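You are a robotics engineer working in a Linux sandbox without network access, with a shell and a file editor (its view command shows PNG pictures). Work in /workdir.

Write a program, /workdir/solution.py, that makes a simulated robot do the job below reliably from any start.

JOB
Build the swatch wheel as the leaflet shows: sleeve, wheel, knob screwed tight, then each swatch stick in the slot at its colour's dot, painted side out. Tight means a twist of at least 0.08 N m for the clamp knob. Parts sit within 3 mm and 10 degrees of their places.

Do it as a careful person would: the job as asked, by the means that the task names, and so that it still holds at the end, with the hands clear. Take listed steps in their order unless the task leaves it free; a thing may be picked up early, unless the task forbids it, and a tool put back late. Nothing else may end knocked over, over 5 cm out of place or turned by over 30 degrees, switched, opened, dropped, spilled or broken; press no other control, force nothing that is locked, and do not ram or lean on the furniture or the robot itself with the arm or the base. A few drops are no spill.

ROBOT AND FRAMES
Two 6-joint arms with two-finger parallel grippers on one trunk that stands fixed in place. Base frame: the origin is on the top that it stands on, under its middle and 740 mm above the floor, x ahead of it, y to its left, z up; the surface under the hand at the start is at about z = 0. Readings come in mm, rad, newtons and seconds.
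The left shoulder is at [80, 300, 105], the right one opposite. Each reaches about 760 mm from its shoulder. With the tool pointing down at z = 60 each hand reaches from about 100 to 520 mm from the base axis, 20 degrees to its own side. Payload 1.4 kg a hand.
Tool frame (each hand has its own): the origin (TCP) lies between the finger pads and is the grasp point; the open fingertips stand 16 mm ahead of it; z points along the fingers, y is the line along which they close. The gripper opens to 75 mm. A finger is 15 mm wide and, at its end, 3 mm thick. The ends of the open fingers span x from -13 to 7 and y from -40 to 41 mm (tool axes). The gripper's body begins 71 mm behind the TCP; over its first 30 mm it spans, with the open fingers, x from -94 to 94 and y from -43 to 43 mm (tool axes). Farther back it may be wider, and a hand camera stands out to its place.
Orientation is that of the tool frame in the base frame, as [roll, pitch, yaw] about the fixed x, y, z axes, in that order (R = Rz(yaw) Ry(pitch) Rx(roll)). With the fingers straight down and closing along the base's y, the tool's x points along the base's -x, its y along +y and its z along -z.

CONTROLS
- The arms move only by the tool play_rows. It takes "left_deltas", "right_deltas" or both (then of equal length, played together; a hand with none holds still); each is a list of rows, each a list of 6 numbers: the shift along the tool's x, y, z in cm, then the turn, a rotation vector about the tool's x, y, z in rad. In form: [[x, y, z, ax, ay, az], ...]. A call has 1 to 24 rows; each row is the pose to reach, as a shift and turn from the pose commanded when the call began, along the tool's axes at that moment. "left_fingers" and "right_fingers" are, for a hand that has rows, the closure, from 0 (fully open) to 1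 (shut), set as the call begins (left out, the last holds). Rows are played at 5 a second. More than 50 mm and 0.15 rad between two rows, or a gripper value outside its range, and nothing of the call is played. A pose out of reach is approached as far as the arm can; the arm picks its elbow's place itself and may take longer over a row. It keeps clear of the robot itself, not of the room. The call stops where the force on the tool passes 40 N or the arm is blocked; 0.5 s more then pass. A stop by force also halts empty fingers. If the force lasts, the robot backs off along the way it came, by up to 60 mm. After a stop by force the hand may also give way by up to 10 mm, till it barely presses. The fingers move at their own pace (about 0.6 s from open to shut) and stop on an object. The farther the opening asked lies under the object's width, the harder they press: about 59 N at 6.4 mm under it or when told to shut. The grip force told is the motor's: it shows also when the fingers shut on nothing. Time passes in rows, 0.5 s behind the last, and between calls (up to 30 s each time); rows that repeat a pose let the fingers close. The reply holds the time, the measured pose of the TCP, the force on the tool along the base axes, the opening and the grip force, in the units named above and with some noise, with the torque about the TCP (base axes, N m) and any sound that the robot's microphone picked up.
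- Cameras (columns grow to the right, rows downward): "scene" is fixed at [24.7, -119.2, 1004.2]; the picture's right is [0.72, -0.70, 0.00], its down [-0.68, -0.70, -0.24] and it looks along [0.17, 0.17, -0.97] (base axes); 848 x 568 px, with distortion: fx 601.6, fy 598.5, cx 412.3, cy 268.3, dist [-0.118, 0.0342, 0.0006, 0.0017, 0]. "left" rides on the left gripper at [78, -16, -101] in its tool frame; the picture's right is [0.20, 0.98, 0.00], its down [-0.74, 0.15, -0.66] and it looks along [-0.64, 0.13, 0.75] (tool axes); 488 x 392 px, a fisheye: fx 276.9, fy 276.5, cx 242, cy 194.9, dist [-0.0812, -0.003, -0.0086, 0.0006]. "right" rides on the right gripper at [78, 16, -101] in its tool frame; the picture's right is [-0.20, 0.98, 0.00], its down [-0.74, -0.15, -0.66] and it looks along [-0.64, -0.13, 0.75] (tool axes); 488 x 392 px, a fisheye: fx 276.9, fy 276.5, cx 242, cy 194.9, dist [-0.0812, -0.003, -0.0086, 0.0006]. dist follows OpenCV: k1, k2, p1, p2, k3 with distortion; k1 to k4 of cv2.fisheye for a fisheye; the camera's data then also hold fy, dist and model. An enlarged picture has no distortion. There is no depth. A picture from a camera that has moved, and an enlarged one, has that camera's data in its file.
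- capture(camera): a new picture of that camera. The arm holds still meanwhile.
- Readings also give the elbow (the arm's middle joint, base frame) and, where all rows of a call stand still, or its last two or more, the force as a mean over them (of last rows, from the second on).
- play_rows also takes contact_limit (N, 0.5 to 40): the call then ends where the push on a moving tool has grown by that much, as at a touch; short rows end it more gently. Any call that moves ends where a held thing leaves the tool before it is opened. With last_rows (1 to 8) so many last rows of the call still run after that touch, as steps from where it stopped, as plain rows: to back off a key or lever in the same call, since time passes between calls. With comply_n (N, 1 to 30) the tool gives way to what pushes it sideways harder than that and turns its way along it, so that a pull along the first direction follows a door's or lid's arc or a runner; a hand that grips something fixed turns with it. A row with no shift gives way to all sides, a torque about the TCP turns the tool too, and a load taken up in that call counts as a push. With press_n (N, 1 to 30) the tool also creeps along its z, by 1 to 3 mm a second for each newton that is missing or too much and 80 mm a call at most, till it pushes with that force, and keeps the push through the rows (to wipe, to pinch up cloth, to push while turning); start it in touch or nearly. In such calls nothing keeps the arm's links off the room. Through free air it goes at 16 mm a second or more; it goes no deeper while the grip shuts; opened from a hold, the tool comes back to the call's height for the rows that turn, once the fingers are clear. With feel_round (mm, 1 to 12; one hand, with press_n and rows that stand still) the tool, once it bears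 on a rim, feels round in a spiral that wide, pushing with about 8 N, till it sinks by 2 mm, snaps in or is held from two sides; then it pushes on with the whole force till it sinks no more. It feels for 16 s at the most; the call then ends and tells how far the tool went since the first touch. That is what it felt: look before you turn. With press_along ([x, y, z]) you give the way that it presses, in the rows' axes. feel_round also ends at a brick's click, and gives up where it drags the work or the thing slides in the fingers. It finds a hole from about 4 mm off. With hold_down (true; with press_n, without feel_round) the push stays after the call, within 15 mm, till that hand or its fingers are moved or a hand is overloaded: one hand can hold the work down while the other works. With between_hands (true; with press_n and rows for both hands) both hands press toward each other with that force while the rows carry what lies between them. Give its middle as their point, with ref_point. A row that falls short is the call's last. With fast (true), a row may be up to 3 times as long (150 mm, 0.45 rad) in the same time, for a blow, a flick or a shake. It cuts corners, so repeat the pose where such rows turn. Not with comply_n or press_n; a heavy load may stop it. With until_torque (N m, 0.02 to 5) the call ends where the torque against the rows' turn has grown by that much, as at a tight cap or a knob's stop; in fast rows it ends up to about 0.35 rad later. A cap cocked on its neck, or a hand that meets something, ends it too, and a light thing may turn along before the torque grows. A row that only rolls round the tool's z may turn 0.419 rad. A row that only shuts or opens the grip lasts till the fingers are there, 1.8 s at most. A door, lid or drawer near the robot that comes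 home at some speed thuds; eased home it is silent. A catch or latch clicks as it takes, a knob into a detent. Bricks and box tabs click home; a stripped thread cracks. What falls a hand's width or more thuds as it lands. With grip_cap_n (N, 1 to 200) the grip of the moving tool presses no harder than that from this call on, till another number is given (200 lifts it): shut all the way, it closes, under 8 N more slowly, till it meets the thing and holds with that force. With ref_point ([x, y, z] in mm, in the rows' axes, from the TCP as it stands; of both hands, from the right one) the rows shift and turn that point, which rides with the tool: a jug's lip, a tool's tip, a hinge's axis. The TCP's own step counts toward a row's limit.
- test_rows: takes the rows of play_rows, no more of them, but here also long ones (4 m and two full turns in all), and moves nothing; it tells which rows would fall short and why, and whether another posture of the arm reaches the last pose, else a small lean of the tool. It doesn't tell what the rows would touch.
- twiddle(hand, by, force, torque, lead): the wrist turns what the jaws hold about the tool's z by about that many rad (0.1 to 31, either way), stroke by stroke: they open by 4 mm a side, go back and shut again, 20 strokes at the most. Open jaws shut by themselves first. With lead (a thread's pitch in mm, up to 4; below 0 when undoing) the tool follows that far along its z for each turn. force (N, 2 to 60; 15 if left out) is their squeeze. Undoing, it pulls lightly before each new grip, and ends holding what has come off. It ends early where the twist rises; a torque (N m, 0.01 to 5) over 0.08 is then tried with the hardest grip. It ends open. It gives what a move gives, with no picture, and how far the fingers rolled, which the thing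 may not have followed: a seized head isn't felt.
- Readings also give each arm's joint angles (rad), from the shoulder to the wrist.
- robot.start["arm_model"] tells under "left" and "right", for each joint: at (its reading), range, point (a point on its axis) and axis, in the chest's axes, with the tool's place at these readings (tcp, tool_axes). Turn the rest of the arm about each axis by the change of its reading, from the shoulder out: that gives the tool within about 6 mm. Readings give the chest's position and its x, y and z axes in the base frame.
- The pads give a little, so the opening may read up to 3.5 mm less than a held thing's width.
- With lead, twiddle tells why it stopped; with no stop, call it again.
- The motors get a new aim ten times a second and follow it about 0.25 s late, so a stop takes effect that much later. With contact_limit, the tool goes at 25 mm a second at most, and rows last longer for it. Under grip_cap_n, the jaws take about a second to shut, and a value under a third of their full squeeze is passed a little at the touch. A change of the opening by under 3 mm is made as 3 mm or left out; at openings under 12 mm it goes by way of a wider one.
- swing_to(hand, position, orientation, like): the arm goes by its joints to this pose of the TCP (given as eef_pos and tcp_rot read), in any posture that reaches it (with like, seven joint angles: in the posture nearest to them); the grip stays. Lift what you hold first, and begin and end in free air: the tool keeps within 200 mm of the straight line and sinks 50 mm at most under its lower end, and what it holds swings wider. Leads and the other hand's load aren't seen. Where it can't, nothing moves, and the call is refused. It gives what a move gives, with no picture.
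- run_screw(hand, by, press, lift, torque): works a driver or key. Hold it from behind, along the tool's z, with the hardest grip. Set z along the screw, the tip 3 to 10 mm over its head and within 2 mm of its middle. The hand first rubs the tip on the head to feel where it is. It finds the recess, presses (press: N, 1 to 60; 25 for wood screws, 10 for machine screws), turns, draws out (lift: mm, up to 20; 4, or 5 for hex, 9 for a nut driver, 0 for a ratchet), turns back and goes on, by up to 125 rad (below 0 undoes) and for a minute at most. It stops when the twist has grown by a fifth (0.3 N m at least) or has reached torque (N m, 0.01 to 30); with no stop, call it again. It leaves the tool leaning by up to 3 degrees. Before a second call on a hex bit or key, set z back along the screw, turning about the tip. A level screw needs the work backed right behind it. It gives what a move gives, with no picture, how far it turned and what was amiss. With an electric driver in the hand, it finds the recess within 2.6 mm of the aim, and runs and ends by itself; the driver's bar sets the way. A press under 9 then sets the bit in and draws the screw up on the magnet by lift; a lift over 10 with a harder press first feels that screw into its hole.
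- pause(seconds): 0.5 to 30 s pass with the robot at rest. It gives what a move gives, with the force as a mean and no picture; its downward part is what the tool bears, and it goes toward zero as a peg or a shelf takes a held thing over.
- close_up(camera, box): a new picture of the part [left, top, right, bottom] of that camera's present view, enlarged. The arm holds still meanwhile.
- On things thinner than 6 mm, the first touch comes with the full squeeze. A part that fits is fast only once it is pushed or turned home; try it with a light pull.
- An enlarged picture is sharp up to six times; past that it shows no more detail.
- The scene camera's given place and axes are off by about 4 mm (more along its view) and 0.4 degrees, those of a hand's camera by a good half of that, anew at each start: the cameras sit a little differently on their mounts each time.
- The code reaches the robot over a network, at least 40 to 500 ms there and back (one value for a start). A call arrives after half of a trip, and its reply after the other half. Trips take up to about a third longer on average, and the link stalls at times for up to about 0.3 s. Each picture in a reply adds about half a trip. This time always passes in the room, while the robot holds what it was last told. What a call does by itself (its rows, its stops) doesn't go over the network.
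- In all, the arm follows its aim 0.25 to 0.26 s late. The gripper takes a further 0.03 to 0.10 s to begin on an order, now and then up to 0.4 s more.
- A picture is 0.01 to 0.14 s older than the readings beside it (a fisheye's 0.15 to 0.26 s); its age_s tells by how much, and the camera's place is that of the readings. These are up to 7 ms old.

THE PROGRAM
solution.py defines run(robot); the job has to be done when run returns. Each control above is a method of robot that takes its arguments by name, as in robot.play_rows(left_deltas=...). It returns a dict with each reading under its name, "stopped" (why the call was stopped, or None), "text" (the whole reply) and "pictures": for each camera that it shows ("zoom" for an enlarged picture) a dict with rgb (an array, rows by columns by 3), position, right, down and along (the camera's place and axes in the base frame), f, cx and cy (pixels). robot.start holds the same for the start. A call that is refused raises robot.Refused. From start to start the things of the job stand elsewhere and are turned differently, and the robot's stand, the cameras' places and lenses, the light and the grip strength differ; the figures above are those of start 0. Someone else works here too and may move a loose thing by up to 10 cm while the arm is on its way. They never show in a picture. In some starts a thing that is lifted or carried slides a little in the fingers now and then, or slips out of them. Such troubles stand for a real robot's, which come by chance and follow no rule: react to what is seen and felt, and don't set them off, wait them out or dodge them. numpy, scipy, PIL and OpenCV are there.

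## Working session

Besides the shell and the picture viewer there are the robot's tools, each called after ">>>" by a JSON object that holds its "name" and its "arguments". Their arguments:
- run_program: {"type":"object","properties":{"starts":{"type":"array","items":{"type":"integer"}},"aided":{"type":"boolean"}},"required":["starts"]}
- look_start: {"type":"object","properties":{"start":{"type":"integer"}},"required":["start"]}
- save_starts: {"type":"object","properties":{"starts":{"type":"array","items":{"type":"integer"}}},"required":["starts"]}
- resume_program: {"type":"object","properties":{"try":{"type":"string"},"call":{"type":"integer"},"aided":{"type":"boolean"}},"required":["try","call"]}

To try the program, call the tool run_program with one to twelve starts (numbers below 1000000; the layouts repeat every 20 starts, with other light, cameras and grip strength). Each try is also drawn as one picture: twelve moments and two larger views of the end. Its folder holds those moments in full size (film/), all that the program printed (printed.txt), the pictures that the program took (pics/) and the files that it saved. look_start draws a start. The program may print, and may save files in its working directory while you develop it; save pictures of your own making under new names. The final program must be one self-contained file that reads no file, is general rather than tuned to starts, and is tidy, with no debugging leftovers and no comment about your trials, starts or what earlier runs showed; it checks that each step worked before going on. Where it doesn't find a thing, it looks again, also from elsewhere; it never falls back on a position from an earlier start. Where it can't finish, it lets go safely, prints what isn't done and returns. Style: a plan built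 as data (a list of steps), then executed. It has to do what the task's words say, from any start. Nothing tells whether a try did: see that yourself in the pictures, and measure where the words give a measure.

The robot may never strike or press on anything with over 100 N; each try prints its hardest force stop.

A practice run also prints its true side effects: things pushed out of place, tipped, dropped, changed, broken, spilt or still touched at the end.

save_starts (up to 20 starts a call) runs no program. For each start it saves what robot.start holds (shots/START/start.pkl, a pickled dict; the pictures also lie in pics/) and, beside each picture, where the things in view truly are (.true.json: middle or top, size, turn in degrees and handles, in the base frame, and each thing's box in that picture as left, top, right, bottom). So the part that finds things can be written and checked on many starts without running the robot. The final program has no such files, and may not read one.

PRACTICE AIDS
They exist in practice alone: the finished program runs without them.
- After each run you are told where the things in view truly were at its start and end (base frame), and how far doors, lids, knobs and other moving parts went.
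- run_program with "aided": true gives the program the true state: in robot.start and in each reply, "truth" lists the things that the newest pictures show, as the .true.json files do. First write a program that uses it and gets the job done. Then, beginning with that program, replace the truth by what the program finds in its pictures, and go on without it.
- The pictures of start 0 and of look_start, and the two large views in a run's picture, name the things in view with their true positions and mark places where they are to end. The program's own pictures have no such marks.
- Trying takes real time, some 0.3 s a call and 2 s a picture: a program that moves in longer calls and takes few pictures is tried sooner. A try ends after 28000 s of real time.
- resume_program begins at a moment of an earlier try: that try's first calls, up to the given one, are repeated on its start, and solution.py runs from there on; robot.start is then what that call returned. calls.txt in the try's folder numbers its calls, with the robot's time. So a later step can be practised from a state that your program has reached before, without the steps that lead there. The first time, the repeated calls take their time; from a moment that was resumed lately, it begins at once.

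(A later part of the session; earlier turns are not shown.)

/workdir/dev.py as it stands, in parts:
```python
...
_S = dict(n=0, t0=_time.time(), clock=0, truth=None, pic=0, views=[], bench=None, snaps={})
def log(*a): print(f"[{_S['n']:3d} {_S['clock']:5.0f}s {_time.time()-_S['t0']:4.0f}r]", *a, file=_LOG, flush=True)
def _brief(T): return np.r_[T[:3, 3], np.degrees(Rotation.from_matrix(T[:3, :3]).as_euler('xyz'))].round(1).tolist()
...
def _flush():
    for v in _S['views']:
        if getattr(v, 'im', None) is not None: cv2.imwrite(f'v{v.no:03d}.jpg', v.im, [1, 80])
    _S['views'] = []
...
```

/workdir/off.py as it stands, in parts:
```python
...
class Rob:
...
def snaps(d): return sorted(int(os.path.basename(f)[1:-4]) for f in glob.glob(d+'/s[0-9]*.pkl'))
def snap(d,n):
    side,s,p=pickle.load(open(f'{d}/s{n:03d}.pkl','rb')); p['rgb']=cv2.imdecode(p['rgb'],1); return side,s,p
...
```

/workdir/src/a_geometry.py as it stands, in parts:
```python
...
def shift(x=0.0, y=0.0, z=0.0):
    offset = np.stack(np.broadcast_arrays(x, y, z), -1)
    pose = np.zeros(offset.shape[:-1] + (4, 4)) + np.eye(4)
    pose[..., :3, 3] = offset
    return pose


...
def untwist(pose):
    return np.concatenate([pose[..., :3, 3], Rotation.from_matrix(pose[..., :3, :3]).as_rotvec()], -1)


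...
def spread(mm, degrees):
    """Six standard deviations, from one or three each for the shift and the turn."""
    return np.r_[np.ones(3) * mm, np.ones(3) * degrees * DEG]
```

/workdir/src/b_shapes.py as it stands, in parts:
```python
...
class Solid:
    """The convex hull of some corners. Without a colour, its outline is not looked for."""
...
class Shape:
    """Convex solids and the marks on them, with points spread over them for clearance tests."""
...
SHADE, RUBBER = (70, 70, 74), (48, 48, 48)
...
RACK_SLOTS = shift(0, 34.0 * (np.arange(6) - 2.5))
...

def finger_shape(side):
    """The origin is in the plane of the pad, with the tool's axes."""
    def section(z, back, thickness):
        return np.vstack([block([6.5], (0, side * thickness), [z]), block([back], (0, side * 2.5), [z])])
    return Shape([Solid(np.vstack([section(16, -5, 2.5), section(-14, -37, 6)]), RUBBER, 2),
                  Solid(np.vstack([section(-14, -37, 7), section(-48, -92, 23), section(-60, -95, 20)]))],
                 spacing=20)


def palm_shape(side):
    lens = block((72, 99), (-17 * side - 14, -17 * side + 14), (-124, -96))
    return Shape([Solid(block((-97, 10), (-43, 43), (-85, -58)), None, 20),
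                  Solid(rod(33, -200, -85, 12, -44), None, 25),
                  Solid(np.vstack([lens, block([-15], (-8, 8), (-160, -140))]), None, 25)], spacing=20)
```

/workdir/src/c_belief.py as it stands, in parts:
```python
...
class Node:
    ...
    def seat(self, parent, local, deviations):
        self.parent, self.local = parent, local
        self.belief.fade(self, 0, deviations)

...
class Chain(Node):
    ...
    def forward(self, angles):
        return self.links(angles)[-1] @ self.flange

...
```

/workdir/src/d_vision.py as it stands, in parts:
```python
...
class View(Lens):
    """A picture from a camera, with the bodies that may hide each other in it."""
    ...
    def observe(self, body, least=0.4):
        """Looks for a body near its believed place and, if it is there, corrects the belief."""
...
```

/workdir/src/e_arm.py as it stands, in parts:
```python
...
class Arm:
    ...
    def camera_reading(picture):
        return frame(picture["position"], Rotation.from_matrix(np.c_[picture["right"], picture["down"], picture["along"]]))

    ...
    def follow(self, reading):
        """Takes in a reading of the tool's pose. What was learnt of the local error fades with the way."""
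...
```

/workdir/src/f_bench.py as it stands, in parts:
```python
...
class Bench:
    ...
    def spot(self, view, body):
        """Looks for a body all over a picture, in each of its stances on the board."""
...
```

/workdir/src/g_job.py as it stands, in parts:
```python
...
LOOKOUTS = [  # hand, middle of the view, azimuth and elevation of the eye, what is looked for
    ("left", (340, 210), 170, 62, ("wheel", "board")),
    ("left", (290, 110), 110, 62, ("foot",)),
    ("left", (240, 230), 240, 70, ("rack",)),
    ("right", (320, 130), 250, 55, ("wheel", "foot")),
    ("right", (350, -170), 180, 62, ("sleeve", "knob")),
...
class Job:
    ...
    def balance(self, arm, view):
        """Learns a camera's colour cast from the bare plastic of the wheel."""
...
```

```bash
cd /workdir && cat src/f_bench.py src/g_job.py dev.py off.py ex1.py
```

```text
# ------------------------------------------------------------------------------------------- bench

def direction(azimuth, elevation):
    return (spin(2, azimuth * DEG) @ spin(1, -elevation * DEG))[:3, 0]


def patch(x, y, half):
    """Points that span a square on the board."""
    return block(x + half * np.array([-1, 0, 1]), y + half * np.array([-1, 0, 1]), [BOARD_TOP])


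def turns(step, first=0, last=360):
    return spin(2, np.arange(first, last, step) * DEG)


STANCES = {  # how each thing may rest on the board, and the step of the search for it
    "board": (turns(3, -90, 90), 12), "foot": (turns(15), 6), "rack": (turns(4, 92, 270), 5),
    "wheel": (turns(10), 7), "sleeve": (turns(360), 3), "knob": (turns(360), 3),
    "stick": (turns(10) @ shift(37, 0, 1.5) @ spin(1, -90 * DEG), 4)}


class Bench:
    """The arms and the things before them: looking at them and moving clear of them."""

    MAST = np.vstack([circle(50, z, 12, 10) for z in range(0, 500, 30)])
    ROOM = 40.0

    def __init__(self, robot):
        self.belief = belief = Belief()
        self.arms = {side: Arm(robot, belief, side) for side in ("left", "right")}
        self.board, self.foot = Body(belief, "board", board_shape()), Body(belief, "foot", foot_shape())
        self.racks = [Body(belief, "rack", rack_shape()) for _ in range(2)]
        shapes = {"sleeve": sleeve_shape(), "wheel": wheel_shape(), "knob": knob_shape(),
                  **{colour: stick_shape(paint) for colour, paint in PAINTS.items()}}
        self.parts = {name: Body(belief, name, shape) for name, shape in shapes.items()}
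        self.wheel = self.parts["wheel"]
        self.things = [self.board, self.foot, *self.racks, *self.parts.values()]
        self.stand = np.vstack([self.MAST] + [circle(55, z, 12, *arm.chain.root[:2, 3])
                                              for arm in self.arms.values() for z in range(20, 180, 30)])

    def other(self, arm):
        return next(other for other in self.arms.values() if other is not arm)

    @property
    def bodies(self):
        return [b for b in self.things if b.known] + [b for arm in self.arms.values() for b in arm.bodies[:3]]

    # ------------------------------------------------------------------------------------- moving

    def obstacles(self, arm, without=(), other_hand=True):
        bodies = [b for b in self.things[1:] if b.known and b is not arm.held and b not in without]
        if other_hand:
            bodies += self.other(arm).bodies[:3]
        return np.vstack([self.stand] + [b.points for b in bodies])

    def clearance(self, arm, tools, points, width=None, loaded=True):
        """The room round a hand at each pose: to the points, the board, and the leaflet behind it."""
        width = arm.width if width is None else width
        pieces = [(shift(0, s * width / 2), f.shape) for s, f in zip((-1, 1), arm.fingers)]
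        pieces += [(b.local, b.shape) for b in arm.bodies[2:3 + loaded]]
        far = self.board.pose[0, 3] + BOARD_SIZE[0] / 2 if self.board.known else np.inf
        floor = BOARD_TOP if self.board.known else BOARD_TOP + POST_TOP
        room = np.full(len(tools), self.ROOM)
        for local, shape in pieces:
            poses = tools @ local
            for solid in shape.solids:
                x, _, z = np.moveaxis(apply(poses, solid.corners), -1, 0)
                room = np.minimum(room, np.minimum(z - floor, far + 0.45 * z - x).min(1))
                centres = apply(poses, solid.centre[None])[:, 0]
                squares = (centres ** 2).sum(1)[:, None] - 2 * centres @ points.T + (points ** 2).sum(1)
                i, k = np.nonzero(squares < (solid.radius + room.clip(0))[:, None] ** 2)
                np.minimum.at(room, i, solid.heights(seen_from(poses[i], points[k])).max(1, initial=-99))
        return room

    def route(self, arm, goal, width):
        """Joint angles, row by row, that lead to a goal on the arch with the most room, or None."""
        t = np.linspace(0, 1, 33)
        progress = np.clip((t - 0.1) / 0.8, 0, 1)
        direct = arm.angles + (progress ** 2 * (3 - 2 * progress))[:, None] * (goal - arm.angles)
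        rise, draw = (a[:, None] for a in grid((0, 30, 60, 100, 150), (0, 50, 110, -40)))
        arch = np.clip(np.minimum(t, 1 - t) / 0.25, 0, 1)
        back = draw * np.sin(np.pi * progress)
        paths = arm.within_limits(arm.aim(shift(-back * np.cos(direct[:, 0]), -back * np.sin(direct[:, 0]), rise * arch)
                                          @ arm.tools(direct)))
        paths = paths[np.isfinite(paths).all((1, 2))]
        tools = arm.tools(paths)
        room = self.clearance(arm, tools.reshape(-1, 4, 4), self.obstacles(arm), width).reshape(len(paths), -1)
        ways = untwist((inv(tools[:, :-1]) @ tools[:, 1:]).reshape(-1, 4, 4)).reshape(len(paths), -1, 6)
        rows = np.maximum(norm(ways[..., :3], axis=-1) / 38, norm(ways[..., 3:], axis=-1) / 0.12)
        least = np.minimum(room[:, 1:], room[:, :-1])
        rows /= np.clip(least / 30, 0.25, 1)
        cost = (rows * (1 + 6 * np.clip(1 - least / 30, 0, 2) ** 2)).sum(1)
        cost[room.min(1) < np.minimum(6, room[:, [0, -1]].min(1) - 0.7)] = np.inf
        best = np.argmin(cost)
        if not np.isfinite(cost[best]):
            return None
        clock = np.r_[0, np.cumsum(rows[best] + 1e-6)]
        times = np.linspace(0, clock[-1], int(clock[-1]) + 3)[1:]
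        return np.stack([np.interp(times, clock, joint) for joint in paths[best].T], 1)

    def travel(self, arm, tool, opening=None):
        arm.regain_command()
        goal = arm.aim(tool)
        if arm.chain.margin(goal) < -6 * DEG:
            raise Setback("a pose is out of reach")
        path = self.route(arm, arm.within_limits(goal), max(arm.width, opening or 0))
        if path is None:
            raise Setback(f"no free way for the {arm.side} arm")
        stopped = arm.play(path + arm.bias, opening)
        if stopped:
            raise Setback(f"the {arm.side} arm was stopped: {stopped}")

    def park(self, arm):
        rest = arm.chain.root @ shift(215, 0, 130) @ pointing(0, 25 * DEG)
        if norm((rest - arm.tool.pose)[:3, 3]) > 20:
            self.travel(arm, rest)

    # ------------------------------------------------------------------------------------ looking

    def viewpoint(self, arm, points, dislike, distances=(190, 240, 300), avoid=()):
        """The tool pose that shows these points best. dislike rates the directions to the eye."""
        yaw, tilt, distance, aside = grid(np.arange(0, 360, 15) * DEG, np.arange(10, 70, 8) * DEG,
                                          distances, np.array([-25, 0, 25]) * DEG)
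        centre = points.mean(0)
        spot = arm.mount @ spin(0, 21 * DEG) @ spin(1, aside) @ shift(0, 0, distance)
        tools = shift(*centre) @ pointing(yaw, tilt) @ shift(*-spot[:, :3, 3].T)
        angles = arm.aim(tools)
        cameras = tools @ arm.mount
        framed = arm.lens.inside(arm.lens.pixels(apply(inv(cameras), points)), 12).mean(1)
        cost = (dislike(unit(cameras[:, :3, 3] - centre)) + distance / 600 + 3 * (1 - framed)
                + 0.1 * np.abs(aside) + 0.03 * norm(angles - arm.angles, axis=1))
        order = np.nonzero(arm.chain.margin(angles) > 5 * DEG)[0]
        obstacles = np.vstack([self.obstacles(arm), *avoid])
        order = order[self.clearance(arm, tools[order], obstacles, arm.FULL_WIDTH) > 30]
        others = [b for b in self.bodies if b not in arm.bodies and b is not self.board]
        best, lowest = None, np.inf
        for k in order[np.argsort(cost[order])][:80]:
            if cost[k] >= lowest:
                break
            blind = hidden(cameras[k, :3, 3], points, others)
            blind |= hidden(arm.camera.pose[:3, 3], apply(arm.tool.pose @ inv(tools[k]), points), arm.bodies)
            if cost[k] + 2 * blind.mean() < lowest:
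                best, lowest = tools[k], cost[k] + 2 * blind.mean()
        if best is None:
            raise Setback(f"no place to look from for the {arm.side} hand")
        return best

    def face(self, arm, points, toward, distances=(190, 240, 300)):
        """Brings a hand's camera to where it sees the points from about this direction."""
        self.travel(arm, self.viewpoint(arm, points, lambda eyes: 3 * (1 - eyes @ toward), distances), arm.FULL_WIDTH)

    def look(self, arm, points=None):
        """Takes a picture, enlarged round the points if any, and sets the belief by the landmarks in it."""
        if points is None:
            picture = arm.call("capture", camera=arm.side)["pictures"][arm.side]
        else:
            pixels = arm.lens.pixels(apply(inv(arm.camera.pose), points))
            low = np.clip(pixels.min(0) - 15, 0, arm.lens.size - 80)
            high = np.clip(pixels.max(0) + 15, low + 60, arm.lens.size - 1)
            picture = arm.call("close_up", camera=arm.side, box=[int(v) for v in (*low, *high)])["pictures"]["zoom"]
        arm.follow(arm.camera_reading(picture) @ inv(arm.mount))
        view = View(picture, arm.camera, self.bodies, arm.cast)
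        for landmark in (self.wheel, self.foot, *self.racks, self.board):
            if landmark.known and all(landmark is not a.held for a in self.arms.values()):
                view.observe(landmark)
        return view

    def spot(self, view, body):
        """Looks for a body all over a picture, in each of its stances on the board."""
        stances, coarseness = STANCES.get(body.name, STANCES["stick"])
        x, y = grid(np.arange(150, 520, coarseness), np.arange(-380, 420, coarseness))
        spots = np.c_[x, y, np.full(len(x), BOARD_TOP)]
        if self.board.known:
            spots = spots[(np.abs(seen_from(self.board.pose, spots)[:, :2]) < BOARD_SIZE / 2).all(1)]
        for other in self.things[1:]:
            if other.known and other is not body and body is not self.board:
                low = apply(inv(other.pose), spots + 5 * Z)
                spots = spots[np.min([s.heights(low).max(1) for s in other.shape.solids], 0) > 4]
        view.blank(b for b in self.bodies if b is not body and b is not self.board)
        place, score = view.search(body, (shift(*spots.T)[:, None] @ stances).reshape(-1, 4, 4), coarseness)
        view.blank([])
        if score < 0.12:
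            return False
        turn = np.abs(place[2, :3]) > 0.7
        body.seat(None, place, np.r_[np.where(turn, 0.15, coarseness),
                                     np.where(turn, coarseness / body.shape.radius, 0.1 / body.shape.radius)])
        view.bodies = self.bodies
        if not view.observe(body, 0.55):
            body.local = None
        return body.known


# --------------------------------------------------------------------------------------------- job

LOOKOUTS = [  # hand, middle of the view, azimuth and elevation of the eye, what is looked for
    ("left", (340, 210), 170, 62, ("wheel", "board")),
    ("left", (290, 110), 110, 62, ("foot",)),
    ("left", (240, 230), 240, 70, ("rack",)),
    ("right", (320, 130), 250, 55, ("wheel", "foot")),
    ("right", (350, -170), 180, 62, ("sleeve", "knob")),
    ("right", (240, -170), 120, 70, ("rack",)),
]


class Job:
    def __init__(self, robot):
        self.bench = Bench(robot)

    def balance(self, arm, view):
        """Learns a camera's colour cast from the bare plastic of the wheel."""
        wheel = self.bench.wheel
        points = apply(wheel.pose, circle(31, DISC_TOP, 48))
        pixels = view.pixels(apply(inv(arm.camera.pose), points))
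        clear = view.inside(pixels) & ~hidden(arm.camera.pose[:3, 3], points, view.bodies)
        if clear.sum() > 15:
            arm.cast = arm.cast * np.median(view.colours(pixels[clear]), axis=0) / PLASTIC

    def sweep(self, side, middle, azimuth, elevation, names):
        bench = self.bench
        arm = bench.arms[side]
        bench.park(bench.other(arm))
        bench.face(arm, patch(*middle, 70), direction(azimuth, elevation), (260, 320, 380))
        view = bench.look(arm)
        for name in names:
            body = next((b for b in bench.things if b.name == name and not b.known), None)
            if body:
                bench.spot(view, body)
        if bench.wheel.known and "wheel" in names:
            self.balance(arm, view)



# ======================================================================================= dev only
import os as _os, pickle as _pickle, time as _time
np.set_printoptions(precision=2, suppress=True, linewidth=220)
_LOG = open('log.txt', 'w')
_S = dict(n=0, t0=_time.time(), clock=0, truth=None, pic=0, views=[], bench=None, snaps={})
def log(*a): print(f"[{_S['n']:3d} {_S['clock']:5.0f}s {_time.time()-_S['t0']:4.0f}r]", *a, file=_LOG, flush=True)
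def _brief(T): return np.r_[T[:3, 3], np.degrees(Rotation.from_matrix(T[:3, :3]).as_euler('xyz'))].round(1).tolist()
def _snapshot(b):
    nodes = b.belief.nodes
    ix = lambda n: None if n is None else nodes.index(n)
    return dict(cov=b.belief.covariance.astype(np.float64), nodes=[(ix(n.parent), n.local) for n in nodes],
                arms={s: dict(angles=a.chain.angles, errors=a.chain.errors, cast=a.cast, width=a.width, held=ix(a.held),
                              sent=a.sent, bias=a.bias.copy(), opening=a.opening) for s, a in b.arms.items()})
def _restore(b, s):
    nodes = b.belief.nodes; b.belief.covariance = s['cov'].copy()
    for n, (p, l) in zip(nodes, s['nodes']): n.parent, n.local = (None if p is None else nodes[p]), l
    for k, d in s['arms'].items():
        a = b.arms[k]; a.chain.angles, a.chain.errors, a.cast, a.width = d['angles'], d['errors'], d['cast'], d['width']
        a.held = None if d['held'] is None else nodes[d['held']]; a.sent, a.bias, a.opening = d['sent'], d['bias'], d['opening']
def _flush():
    for v in _S['views']:
        if getattr(v, 'im', None) is not None: cv2.imwrite(f'v{v.no:03d}.jpg', v.im, [1, 80])
    _S['views'] = []
def _wrap(cls, name):
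    def deco(f):
        old = getattr(cls, name); setattr(cls, name, lambda *a, **k: f(old, *a, **k))
    return deco
@_wrap(Bench, '__init__')
def _(old, self, robot):
    old(self, robot); _S['bench'] = self
@_wrap(Arm, 'call')
def _(old, self, control, **k):
    _S['n'] += 1
    try: r = old(self, control, **k)
    except Setback as e:
        log('REFUSED', e); raise
    _S['clock'] = r.get('clock', _S['clock'])
    if r.get('truth'): _S['truth'] = r['truth']
    if control in ('capture', 'close_up'):
        _S['snaps'][_S['n']] = (self.side, _snapshot(_S['bench']), {a: (cv2.imencode('.png', b)[1] if a == 'rgb' else b) for a, b in list(r['pictures'].values())[0].items()})
        _pickle.dump(_S['snaps'].pop(_S['n']), open(f"s{_S['n']:03d}.pkl", 'wb'))
        log(self.side, control, k.get('box', ''))
    else:
        t = r['text']; extra = [l for l in t.split('\n') if any(w in l.lower() for w in ('sound', 'short', 'stop', 'left the', 'slid', 'slip'))]
        log(self.side[0], control[:5], len(k.get(self.side + '_deltas', [])), _brief(self.tool.pose), 'w', self.width, 'F', r[self.side + '_contact_force'], r['stopped'] or '', *extra)
        if control not in ('play_rows', 'swing_to'): log(t[:500].replace('\n', ' | '))
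    return r
@_wrap(View, '__init__')
def _(old, self, *a):
    old(self, *a); _flush(); self.no = _S['n']; _S['views'].append(self)
    self.im = cv2.resize(self.rgb.clip(0, 255).astype(np.uint8)[:, :, ::-1], None, fx=2, fy=2, interpolation=cv2.INTER_CUBIC)
@_wrap(View, 'fit')
def _(old, self, body, guess, prior):
    r = old(self, body, guess, prior); self.last = (guess, prior, *r); return r
@_wrap(View, 'observe')
def _(old, self, body, *a, **k):
    ok = old(self, body, *a, **k); guess, prior, step, post, share = self.last
    T = guess @ twist(step); E = self.visible(body, T)
    if len(E) >= 12 or body.name not in ('rack', 'board', 'foot', 'wheel'):
        log('     ', 'ok  ' if ok else 'FAIL', body.name, 'n', len(E), f'share {share:.2f} chi {step @ inv(prior) @ step:.1f}', 'step', step / spread(1, 1), 'sd', (np.sqrt(np.diag(post)) / spread(1, 1)))
    for u in self.pixels(apply(T, E[:, 0])):
        cv2.circle(self.im, tuple(np.round(((u + .5) * 2 - .5) * 8).astype(int)), 8, (0, 255, 255) if ok else (255, 0, 255), -1, cv2.LINE_AA, 3)
    return ok
@_wrap(View, 'search')
def _(old, self, body, places, c):
    t = _time.time(); p, s = old(self, body, places, c)
    log('      search', body.name, len(places), f'score {s:.2f}', None if p is None else _brief(p), f'{_time.time()-t:.1f}s'); return p, s
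@_wrap(Arm, 'glide')
def _(old, self, goal, *a, **k):
    r = old(self, goal, *a, **k); T = self.tool.pose; p = self.held.local[:, 3] if self.held else np.r_[0, 0, 0, 1]
    log('      miss', ((T - goal) @ p)[:3], np.degrees(untwist(T @ inv(goal))[3:]), 'bias', (self.bias * 1e3).round()); return r
if 'run' in globals():
    _run = run
    def run(robot):
        _pickle.dump({k: v for k, v in robot.start.items()}, open('start.pkl', 'wb'))
        try: _run(robot)
        except Exception:
            import traceback; log(traceback.format_exc()); print('CRASH', traceback.format_exc().strip().split('\n')[-1][:200])
        finally:
            _flush(); b = _S['bench']
            for s, a in b.arms.items(): log(s, 'errors', np.degrees(a.chain.errors), 'mount', untwist(inv(a.mount) @ a.camera.local) / spread(1, 1), 'base', untwist(inv(a.chain.root) @ a.chain.parent.local) / spread(1, 1))
            for t in b.things: log(t.name, _brief(t.pose) if t.known and (t.parent is None or t.parent.local is not None) else None)
            _pickle.dump(_snapshot(b), open('end.pkl', 'wb'))
# offline helpers: exec this
import pickle,time,sys,os,glob
W='/workdir/'
for f in sorted(glob.glob(W+'src/*.py')): exec(open(f).read())
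os.makedirs(W+'tmp',exist_ok=True); os.chdir(W+'tmp')
_r=globals().pop('run',None)
exec(open(W+'dev.py').read())
class Rob:
    Refused=KeyError
    def __init__(s,d): s.start=pickle.load(open(d+'/start.pkl','rb'))
def snaps(d): return sorted(int(os.path.basename(f)[1:-4]) for f in glob.glob(d+'/s[0-9]*.pkl'))
def snap(d,n):
    side,s,p=pickle.load(open(f'{d}/s{n:03d}.pkl','rb')); p['rgb']=cv2.imdecode(p['rgb'],1); return side,s,p
def relook(b,d,n):
    side,s,p=snap(d,n); _restore(b,s); a=b.arms[side]; a.follow(a.camera_reading(p)@inv(a.mount)); _S['n']=n
    return a,View(p,a.camera,b.bodies,a.cast),p
def run(robot):
    job = Job(robot); b = job.bench
    for l in LOOKOUTS: job.sweep(*l[:4], [n for n in l[4] if n != 'rack'])
    for rack, y in zip(b.racks, (207, -207)): rack.seat(b.board, shift(-103, y) @ spin(2, np.pi), spread(1.0, 0.3))
    def see(side, pts, az, el, dist=(170, 210, 260), wide=True):
        arm = b.arms[side]
        try:
            b.park(b.other(arm)); b.face(arm, pts, direction(az, el), dist)
        except Setback as e: log('setback', e); return
        if wide: b.look(arm)
        b.look(arm, pts)
    for rack in b.racks:
        for s in RACK_SLOTS:
            st = next(p for p in list(b.parts.values())[3:] if not p.known); st.seat(rack, s, spread(0.3, 2))
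    P = b.parts
    for az, el in ((200, 35), (270, 50), (140, 60)):
        see('right', P['sleeve'].points, az, el); see('right', P['knob'].points, az, el)
    for side, az, el in (('right', 240, 30), ('right', 200, 65), ('left', 120, 25), ('left', 170, 50), ('left', 60, 45)):
        see(side, b.foot.points, az, el); b.look(b.arms[side], apply(b.foot.pose, rod(12, 80, 112)))
    for az, el in ((200, 65), (280, 40), (130, 35)): see('left', b.wheel.points, az, el)
    for side, rack, y in (('left', 0, 50), ('right', 1, -50)):
        for az, el in ((180, 30), (220, 45), (90, 45), (270, 45), (20, 50)):
            see(side, apply(b.racks[rack].pose, block((-5, 5), (y - 40, y + 40), (0, 40, 75))), az, el)
```

View /workdir/start0/pics/000_scene.png

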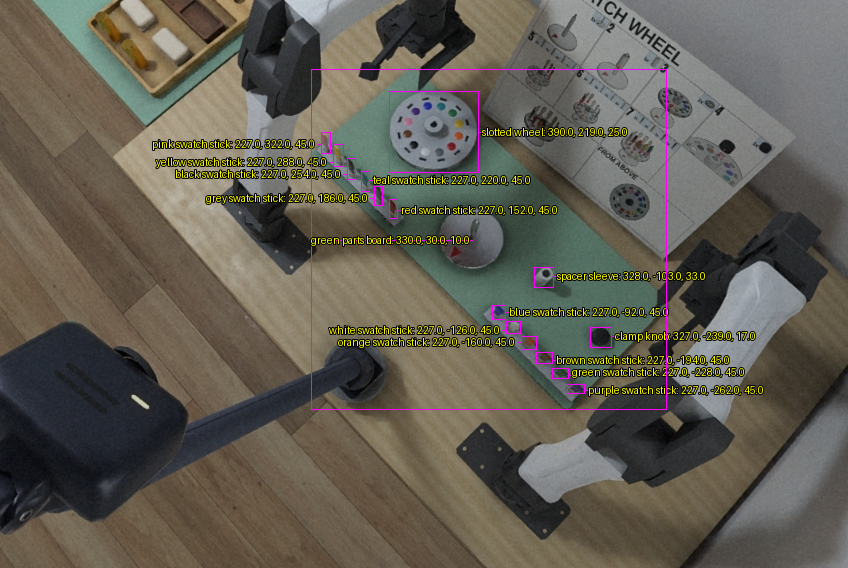

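```bash
cd /workdir && ls runs runs/009_start5 | head -120; cat tr.py; python3 tr.py 5
```

```text
runs:
002_start5
003_start5
004_start5
005_start13
005_start5
005_start8
006_start5
006_start8
007_start14
008_start12
008_start5
009_start12
009_start5

runs/009_start5:
calls.txt
end.pkl
film
film.png
log.txt
pics
printed.txt
s005.pkl
s007.pkl
s009.pkl
s012.pkl
s014.pkl
s016.pkl
s018.pkl
s019.pkl
s021.pkl
s022.pkl
s024.pkl
s025.pkl
s027.pkl
s028.pkl
s030.pkl
s031.pkl
s033.pkl
s034.pkl
s036.pkl
s037.pkl
s038.pkl
s040.pkl
s041.pkl
s042.pkl
s045.pkl
s046.pkl
s047.pkl
s049.pkl
s050.pkl
s051.pkl
s053.pkl
s054.pkl
s055.pkl
s057.pkl
s058.pkl
s060.pkl
s061.pkl
s063.pkl
s064.pkl
s066.pkl
s067.pkl
s069.pkl
s070.pkl
s072.pkl
s073.pkl
s075.pkl
s076.pkl
s079.pkl
s080.pkl
s083.pkl
s084.pkl
s086.pkl
s087.pkl
s089.pkl
s090.pkl
s092.pkl
s093.pkl
s095.pkl
s096.pkl
solution.py
start.pkl
v005.jpg
v007.jpg
v009.jpg
v012.jpg
v014.jpg
v016.jpg
v018.jpg
v019.jpg
v021.jpg
v022.jpg
v024.jpg
v025.jpg
v027.jpg
v028.jpg
v030.jpg
v031.jpg
v033.jpg
v034.jpg
v036.jpg
v037.jpg
v038.jpg
v040.jpg
v041.jpg
v042.jpg
v045.jpg
v046.jpg
v047.jpg
v049.jpg
v050.jpg
v051.jpg
v053.jpg
v054.jpg
v055.jpg
v057.jpg
v058.jpg
v060.jpg
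import json,sys
d=json.load(open(f'/workdir/shots/{int(sys.argv[1])%20}/pics/000_scene.true.json'))
d=d if isinstance(d,list) else d['things']
for t in d:
    if 'stick' not in t['name']: print(t['name'],t['centre'],t['yaw'])
spacer sleeve [387.0, -165.0, 33.0] -94.0
slotted wheel [357.0, 208.0, 25.0] -20.0
clamp knob [322.0, -215.0, 17.0] -174.0
swatch wheel leaflet [600.0, 96.0, 133.0] -92.0
```

```bash
cd /workdir && python3 - <<'E'
s=open('src/b_shapes.py').read()
a=s.index('def finger_shape'); b=s.index('def palm_shape')
s=s[:a]+'''def finger_shape(side):
    """The origin is in the plane of the pad, with the tool's axes."""
    tip = [(6.1, 0, 16), (6.1, 2.8, 16), (-5.8, 0, 16), (-5.8, 2.8, 16)]
    knuckle = [(6.25, 0.6, -14), (6.25, 8.1, -14), (-31.4, 0.6, -14), (-31.4, 2.5, -14)]
    root = [(6.5, 0, -60), (6.5, 23, -48), (-95, 0, -60), (-92, 2.5, -48), (6.5, 20, -60)]
    shape = Shape([Solid(np.multiply(tip + knuckle, (1, side, 1)), RUBBER, 1.5),
                   Solid(np.multiply(knuckle + root, (1, side, 1)))], spacing=20)
    shape.edges = shape.edges[shape.edges[:, 0, 2] > -12]
    return shape


'''+s[b:]
open('src/b_shapes.py','w').write(s)
E
cat > rep1.py <<'E'
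exec(open('/workdir/off.py').read())
import sys
d=W+'runs/'+sys.argv[1]
rob=Rob(d); job=Job(rob); b=job.bench
b2=Job(rob).bench
_S['bench']=b
for side,a in b.arms.items():
    v=View(rob.start['pictures'][side],a.camera,b.bodies,a.cast)
    for f in a.fingers: v.observe(f)
LO=list(LOOKOUTS)
for n in snaps(d):
    side,s,p=snap(d,n); _S['n']=n
    for k,a in b.arms.items():
        a.width=s['arms'][k]['width']
        a.follow(a.chain.root@a.chain.forward(s['arms'][k]['angles']))
        for sd,f in zip((-1,1),a.fingers): f.seat(a.tool,shift(0,sd*a.width/2),spread((0.1,0.3,0.1),0.02))
    a=b.arms[side]; a.follow(a.camera_reading(p)@inv(a.mount))
    log(side,'zoom' if p.get('model')!='fisheye' else 'wide')
    view=View(p,a.camera,b.bodies,a.cast)
    if LO:
        for f in a.fingers: view.observe(f)
    for lm in (b.wheel,b.foot,*b.racks,b.board,b.parts['sleeve'],b.parts['knob']):
        if lm.known: view.observe(lm)
    if LO:
        l=LO.pop(0)
        for name in l[4]:
            body=next((t for t in b.things if t.name==name and not t.known),None)
            if body: b.spot(view,body)
        if b.wheel.known and 'wheel' in l[4]: job.balance(a,view)
        for rack in b.racks:
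            if rack.known and not any(t.parent is rack for t in b.things):
                for s_ in RACK_SLOTS:
                    st = next(p for p in list(b.parts.values())[3:] if not p.known); st.seat(rack, s_, spread(0.3, 2))
_flush()
for s, a in b.arms.items(): print(s, 'errors', np.degrees(a.chain.errors), 'mount', untwist(inv(a.mount) @ a.camera.local) / spread(1, 1), 'base', untwist(inv(a.chain.root) @ a.chain.parent.local) / spread(1, 1))
for t in b.things[:7]: print(t.name, _brief(t.pose) if t.known else None)
E
time python3 rep1.py 009_start5; grep -v "wide\|zoom" tmp/log.txt | cut -c1-130 | head -70
```

```text
left errors [ 0.22 -0.11 -0.29  2.63 -1.27  2.19] mount [ 1.11 -1.93 -0.26  0.07  0.33  0.06] base [ 3.8  -6.22 -1.05 -0.17 -0.31  0.21]
right errors [ 0.21  0.11 -1.18 -0.68 -0.17  0.26] mount [ 1.75  0.87 -2.75  0.17  0.23 -0.09] base [-4.58 -2.62 -4.55 -0.03 -0.78  0.19]
board [327.0, 29.8, 8.0, -0.0, -0.0, 0.8]
foot [292.2, 29.7, 8.0, -0.0, -0.0, 0.8]
rack [225.7, -178.4, 8.3, 0.1, -0.0, -179.2]
rack None
sleeve [387.5, -165.1, 7.8, -0.1, -0.4, 1.5]
wheel [351.4, 208.0, 8.2, 0.0, -0.0, 70.8]
knob [322.6, -215.7, 7.8, 0.4, -0.1, -13.8]
[  0     0s    1r]       ok   finger n 53 share 1.00 chi 1.7 step [-1.75 -1.49 -1.5   0.07 -0.07 -0.  ] sd [1.1  0.37 1.65 0.22 0.
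[  0     0s    1r]       ok   finger n 53 share 1.00 chi 0.2 step [-0.03  0.04 -0.2   0.04 -0.08  0.03] sd [0.46 0.32 0.72 0.21 0.
[  0     0s    1r]       ok   finger n 53 share 1.00 chi 0.8 step [ 0.74 -1.76 -0.18  0.04  0.01  0.08] sd [1.03 0.77 1.53 0.24 0.
[  0     0s    1r]       ok   finger n 53 share 1.00 chi 0.1 step [-0.27 -0.24  0.35 -0.01  0.01 -0.01] sd [0.47 0.15 0.76 0.21 0.
[  5     0s    1r]       ok   finger n 53 share 1.00 chi 0.0 step [ 0.03 -0.02 -0.02  0.01  0.02  0.01] sd [0.43 0.16 0.67 0.2  0.
[  5     0s    1r]       ok   finger n 53 share 1.00 chi 0.1 step [-0.02  0.01  0.02  0.04 -0.06 -0.01] sd [0.37 0.26 0.56 0.2  0.
[  5     0s    4r]       search wheel 219420 score 0.43 [360.0, 194.0, 8.0, 0.0, 0.0, 70.0] 3.3s
[  5     0s    5r]       ok   wheel n 326 share 0.91 chi 6.0 step [ 2.57  1.81  1.73 -1.7   1.73  1.87] sd [0.19 0.66 0.74 0.33 0.
[  5     0s    7r]       search board 124620 score 0.39 [330.0, 28.0, 8.0, 0.0, 0.0, 0.0] 2.5s
[  5     0s    7r]       ok   board n 108 share 0.98 chi 0.6 step [-3.52 -4.52  0.65 -0.22  0.07 -0.16] sd [0.46 0.54 0.81 0.12 0.
[  7     0s    8r]       ok   finger n 53 share 0.99 chi 0.1 step [-0.   -0.03 -0.05  0.03  0.02 -0.03] sd [0.36 0.14 0.55 0.19 0.
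[  7     0s    8r]       ok   finger n 53 share 1.00 chi 0.0 step [-0.02  0.   -0.02  0.01 -0.02  0.01] sd [0.33 0.23 0.49 0.19 0.
[  7     0s    8r]       ok   wheel n 256 share 0.97 chi 2.8 step [-0.93 -0.41 -1.03 -0.11  0.02 -0.41] sd [0.16 0.27 0.44 0.25 0.
[  7     0s    8r]       ok   board n 102 share 0.93 chi 16.1 step [-2.3   0.5   0.45 -0.16  0.17 -0.48] sd [0.27 0.5  0.49 0.07 0
[  7     0s    9r]       search foot 93336 score 0.50 [294.0, 28.0, 8.0, 0.0, 0.0, 0.0] 1.1s
[  7     0s    9r]       ok   foot n 151 share 0.78 chi 1.4 step [-0.96 -2.91 -0.15 -0.01 -0.24  0.52] sd [0.17 0.66 0.5  0.13 0.1
[  9     0s   10r]       ok   finger n 53 share 0.98 chi 0.0 step [0.01 0.02 0.02 0.01 0.01 0.02] sd [0.32 0.12 0.46 0.17 0.18 0.1
[  9     0s   10r]       ok   finger n 53 share 1.00 chi 0.0 step [-0.03 -0.01 -0.01 -0.   -0.    0.01] sd [0.3  0.22 0.44 0.17 0.
[  9     0s   10r]       ok   wheel n 318 share 0.89 chi 31.2 step [ 3.64  1.07  0.91 -0.05 -0.11  0.49] sd [0.25 0.54 0.5  0.17 0
[  9     0s   10r]       ok   foot n 158 share 0.87 chi 14.5 step [ 0.72 -0.84  1.38 -0.27  0.19  0.36] sd [0.45 0.44 0.53 0.14 0.
[  9     0s   10r]       ok   board n 102 share 0.88 chi 7.3 step [ 0.34  0.53  0.2  -0.09  0.01  0.19] sd [0.37 0.34 0.44 0.07 0.
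[  9     0s   13r]       search rack 235395 score 0.51 [225.0, 235.0, 8.0, 0.0, 0.0, 180.0] 3.0s
[  9     0s   13r]       FAIL rack n 158 share 0.41 chi 0.3 step [ 0.54  2.59 -0.07 -0.    0.    0.41] sd [0.35 0.32 0.62 0.12 0.1
[ 12     0s   13r]       ok   finger n 53 share 1.00 chi 0.0 step [-0.02 -0.03 -0.02  0.01 -0.01  0.01] sd [0.42 0.32 0.65 0.21 0.
[ 12     0s   13r]       ok   finger n 53 share 0.98 chi 0.0 step [ 0.   -0.03  0.01 -0.02  0.03 -0.02] sd [0.38 0.13 0.6  0.19 0.
[ 12     0s   14r]       ok   wheel n 333 share 0.95 chi 3.9 step [-1.33 -0.6  -7.52  0.89  1.49  0.79] sd [0.87 0.17 0.68 0.26 0.
[ 12     0s   14r]       ok   foot n 81 share 0.87 chi 2.4 step [ 0.66  0.02 -0.08 -0.27 -0.05  0.1 ] sd [0.13 0.48 0.8  0.1  0.09
[ 12     0s   14r]       ok   board n 83 share 0.97 chi 7.5 step [-0.6  -0.58  0.7  -0.11  0.27 -0.01] sd [0.21 0.51 0.44 0.07 0.1
[ 14     0s   14r]       ok   finger n 53 share 1.00 chi 0.0 step [-0.04  0.   -0.01  0.01 -0.   -0.  ] sd [0.35 0.26 0.53 0.2  0.
[ 14     0s   14r]       ok   finger n 53 share 0.98 chi 0.0 step [-0.01 -0.02 -0.01 -0.02  0.01  0.01] sd [0.34 0.11 0.52 0.19 0.
[ 14     0s   14r]       FAIL wheel n 160 share 0.38 chi 3.8 step [ 0.74 -5.82 -2.03 -0.39  0.18 -0.03] sd [1.37 0.44 0.78 0.3  0.
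[ 14     0s   14r]       ok   foot n 149 share 0.84 chi 17.3 step [ 2.66 -5.49 -6.45 -0.96  0.27 -0.22] sd [0.27 0.57 0.57 0.18 0.
[ 14     0s   14r]       ok   board n 86 share 0.68 chi 30.5 step [-0.16  0.06 -0.13  0.75  0.06 -0.47] sd [0.38 0.68 0.59 0.11 0.
[ 14     0s   15r]       search sleeve 14421 score 0.53 [390.0, -167.0, 8.0, 0.0, 0.0, 0.0] 0.5s
[ 14     0s   15r]       ok   sleeve n 41 share 0.98 chi 1.1 step [ 0.84  0.74 -0.56 -0.28 -0.23 -1.33] sd [1.08 0.18 1.3  0.25 0.
[ 14     0s   15r]       search knob 14342 score 0.57 [324.0, -218.0, 8.0, 0.0, 0.0, 0.0] 0.3s
[ 14     0s   15r]       ok   knob n 42 share 1.00 chi 0.1 step [ 0.46  0.68  0.05  0.08 -0.11 -0.01] sd [0.89 0.52 2.02 0.58 0.61
[ 16     0s   15r]       ok   finger n 53 share 1.00 chi 0.2 step [ 0.01 -0.12 -0.08  0.   -0.01 -0.01] sd [0.31 0.24 0.46 0.18 0.
[ 16     0s   15r]       ok   finger n 53 share 1.00 chi 0.4 step [ 0.07  0.19 -0.05  0.02 -0.01 -0.01] sd [0.32 0.11 0.47 0.17 0.
[ 16     0s   15r]       ok   wheel n 199 share 0.73 chi 17.0 step [-1.64 -0.23 -5.51  0.05  0.38 -0.12] sd [0.96 0.45 0.57 0.19 0
[ 16     0s   15r]       ok   foot n 158 share 0.92 chi 33.8 step [-2.07  0.66 -0.53  0.09 -0.04 -0.6 ] sd [0.46 0.43 0.54 0.13 0.
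[ 16     0s   16r]       ok   board n 105 share 0.81 chi 5.1 step [-0.66 -0.47  0.62 -0.21 -0.   -0.07] sd [0.3  0.47 0.39 0.07 0.
[ 16     0s   16r]       ok   sleeve n 40 share 1.00 chi 7.2 step [ 0.6   1.04 -0.66 -0.28 -0.03  0.28] sd [1.55 0.22 1.15 0.3  0.
[ 16     0s   16r]       ok   knob n 42 share 1.00 chi 0.6 step [ 0.2  -0.14  0.08  0.03  0.   -2.66] sd [1.86 0.65 1.97 0.58 0.6 
[ 16     0s   19r]       search rack 231435 score 0.55 [230.0, -180.0, 8.0, 0.0, 0.0, 180.0] 3.5s
[ 16     0s   19r]       ok   rack n 158 share 0.58 chi 0.4 step [ 1.94 -0.72  0.12  0.01 -0.01  1.35] sd [0.27 0.22 0.48 0.12 0.1
[ 18     0s   19r]       ok   wheel n 210 share 0.78 chi 8.9 step [ 0.75  1.29  2.87  0.02 -0.26  0.11] sd [1.01 0.29 0.35 0.15 0.
[ 18     0s   19r]       ok   foot n 123 share 0.86 chi 3.5 step [-0.19  0.44  0.23 -0.17 -0.05 -0.13] sd [0.19 0.66 0.37 0.14 0.1
[ 18     0s   19r]       ok   rack n 43 share 0.96 chi 23.7 step [-1.71 -0.44 -0.51  0.03  0.08 -0.26] sd [0.22 0.51 0.54 0.13 0.1
[ 18     0s   19r]       ok   board n 121 share 0.99 chi 10.7 step [-0.57 -0.63  0.42 -0.17 -0.01  0.08] sd [0.18 0.62 0.28 0.05 0
[ 18     0s   19r]       ok   sleeve n 56 share 0.99 chi 5.1 step [-0.01  0.55  0.46 -0.07 -0.03 -0.61] sd [0.83 0.44 0.64 0.27 0.
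[ 18     0s   20r]       ok   knob n 29 share 1.00 chi 3.1 step [ 0.25 -0.03  0.46 -0.14 -0.02 -0.93] sd [0.83 0.3  1.21 0.56 0.6 
[ 19     0s   20r]       ok   sleeve n 41 share 1.00 chi 5.9 step [ 0.23  0.06 -0.75  0.34 -0.28  1.43] sd [0.68 0.3  0.48 0.15 0.
[ 19     0s   20r]       FAIL knob n 0 share 0.00 chi 0.0 step [0. 0. 0. 0. 0. 0.] sd [0.89 0.35 1.36 0.6  0.61 7.33]
[ 21     0s   20r]       FAIL wheel n 73 share 0.37 chi 3.6 step [-0.2  -1.52 -0.46 -0.05  0.01 -0.12] sd [1.17 0.58 0.49 0.18 0.1
[ 21     0s   20r]       ok   foot n 34 share 0.88 chi 14.7 step [ 1.51 -1.2  -1.52 -0.25 -0.01 -0.17] sd [0.65 0.79 0.44 0.16 0.1
[ 21     0s   20r]       ok   rack n 14 share 0.84 chi 1.7 step [-0.67 -0.05  0.02  0.02  0.01  0.04] sd [0.39 0.6  0.51 0.14 0.17
[ 21     0s   20r]       ok   board n 64 share 0.72 chi 4.9 step [ 0.16  0.07  0.11  0.19  0.08 -0.06] sd [0.47 0.43 0.35 0.06 0.1
[ 21     0s   20r]       ok   sleeve n 56 share 0.90 chi 12.2 step [ 0.74 -1.14  0.27  0.3   0.04 -0.94] sd [0.96 0.4  0.54 0.27 0
[ 21     0s   20r]       ok   knob n 28 share 0.98 chi 1.2 step [ 0.44  0.31 -0.28 -0.24  0.05  2.19] sd [1.   0.18 0.97 0.54 0.58
[ 22     0s   20r]       FAIL sleeve n 0 share 0.00 chi 0.0 step [0. 0. 0. 0. 0. 0.] sd [1.14 0.5  0.79 0.35 0.38 3.73]
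[ 22     0s   20r]       FAIL knob n 42 share 0.21 chi 9.4 step [-1.6   0.25  1.42 -0.31 -0.13 -6.5 ] sd [0.55 0.15 0.53 0.42 0.5 
[ 24     0s   20r]       ok   wheel n 30 share 0.53 chi 2.7 step [-0.18  1.76 -0.24  0.09  0.04  0.12] sd [1.15 0.64 1.06 0.2  0.1
[ 24     0s   21r]       ok   foot n 90 share 0.44 chi 12.2 step [ 0.4   1.14  2.2   0.28  0.17 -0.23] sd [0.4  0.82 0.47 0.16 0.1
[ 24     0s   21r]       FAIL rack n 57 share 0.20 chi 5.7 step [ 0.02 -1.22 -0.19 -0.02  0.01 -0.02] sd [0.43 0.43 0.49 0.14 0.17
[ 24     0s   21r]       FAIL board n 114 share 0.23 chi 9.9 step [-0.07 -0.36  0.26  0.21  0.02  0.22] sd [0.3  0.37 0.37 0.08 0.
[ 24     0s   21r]       FAIL sleeve n 41 share 0.20 chi 0.1 step [ 0.14  0.17 -0.19  0.02  0.01  0.03] sd [0.39 0.88 0.93 0.34 0.
[ 24     0s   21r]       ok   knob n 42 share 0.43 chi 2.8 step [ 0.54  0.48  0.15 -0.06 -0.07 -1.14] sd [0.31 0.8  1.52 0.59 0.6 
[ 25     0s   21r]       FAIL sleeve n 41 share 0.12 chi 0.3 step [ 0.07  0.32 -0.53  0.07  0.01 -0.19] sd [0.26 0.71 0.7  0.33 0.
[ 25     0s   21r]       FAIL knob n 0 share 0.00 chi 0.0 step [0. 0. 0. 0. 0. 0.] sd [0.37 0.85 1.64 0.6  0.61 6.91]
real	0m32.705s
user	0m31.056s
sys	0m1.011s
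```

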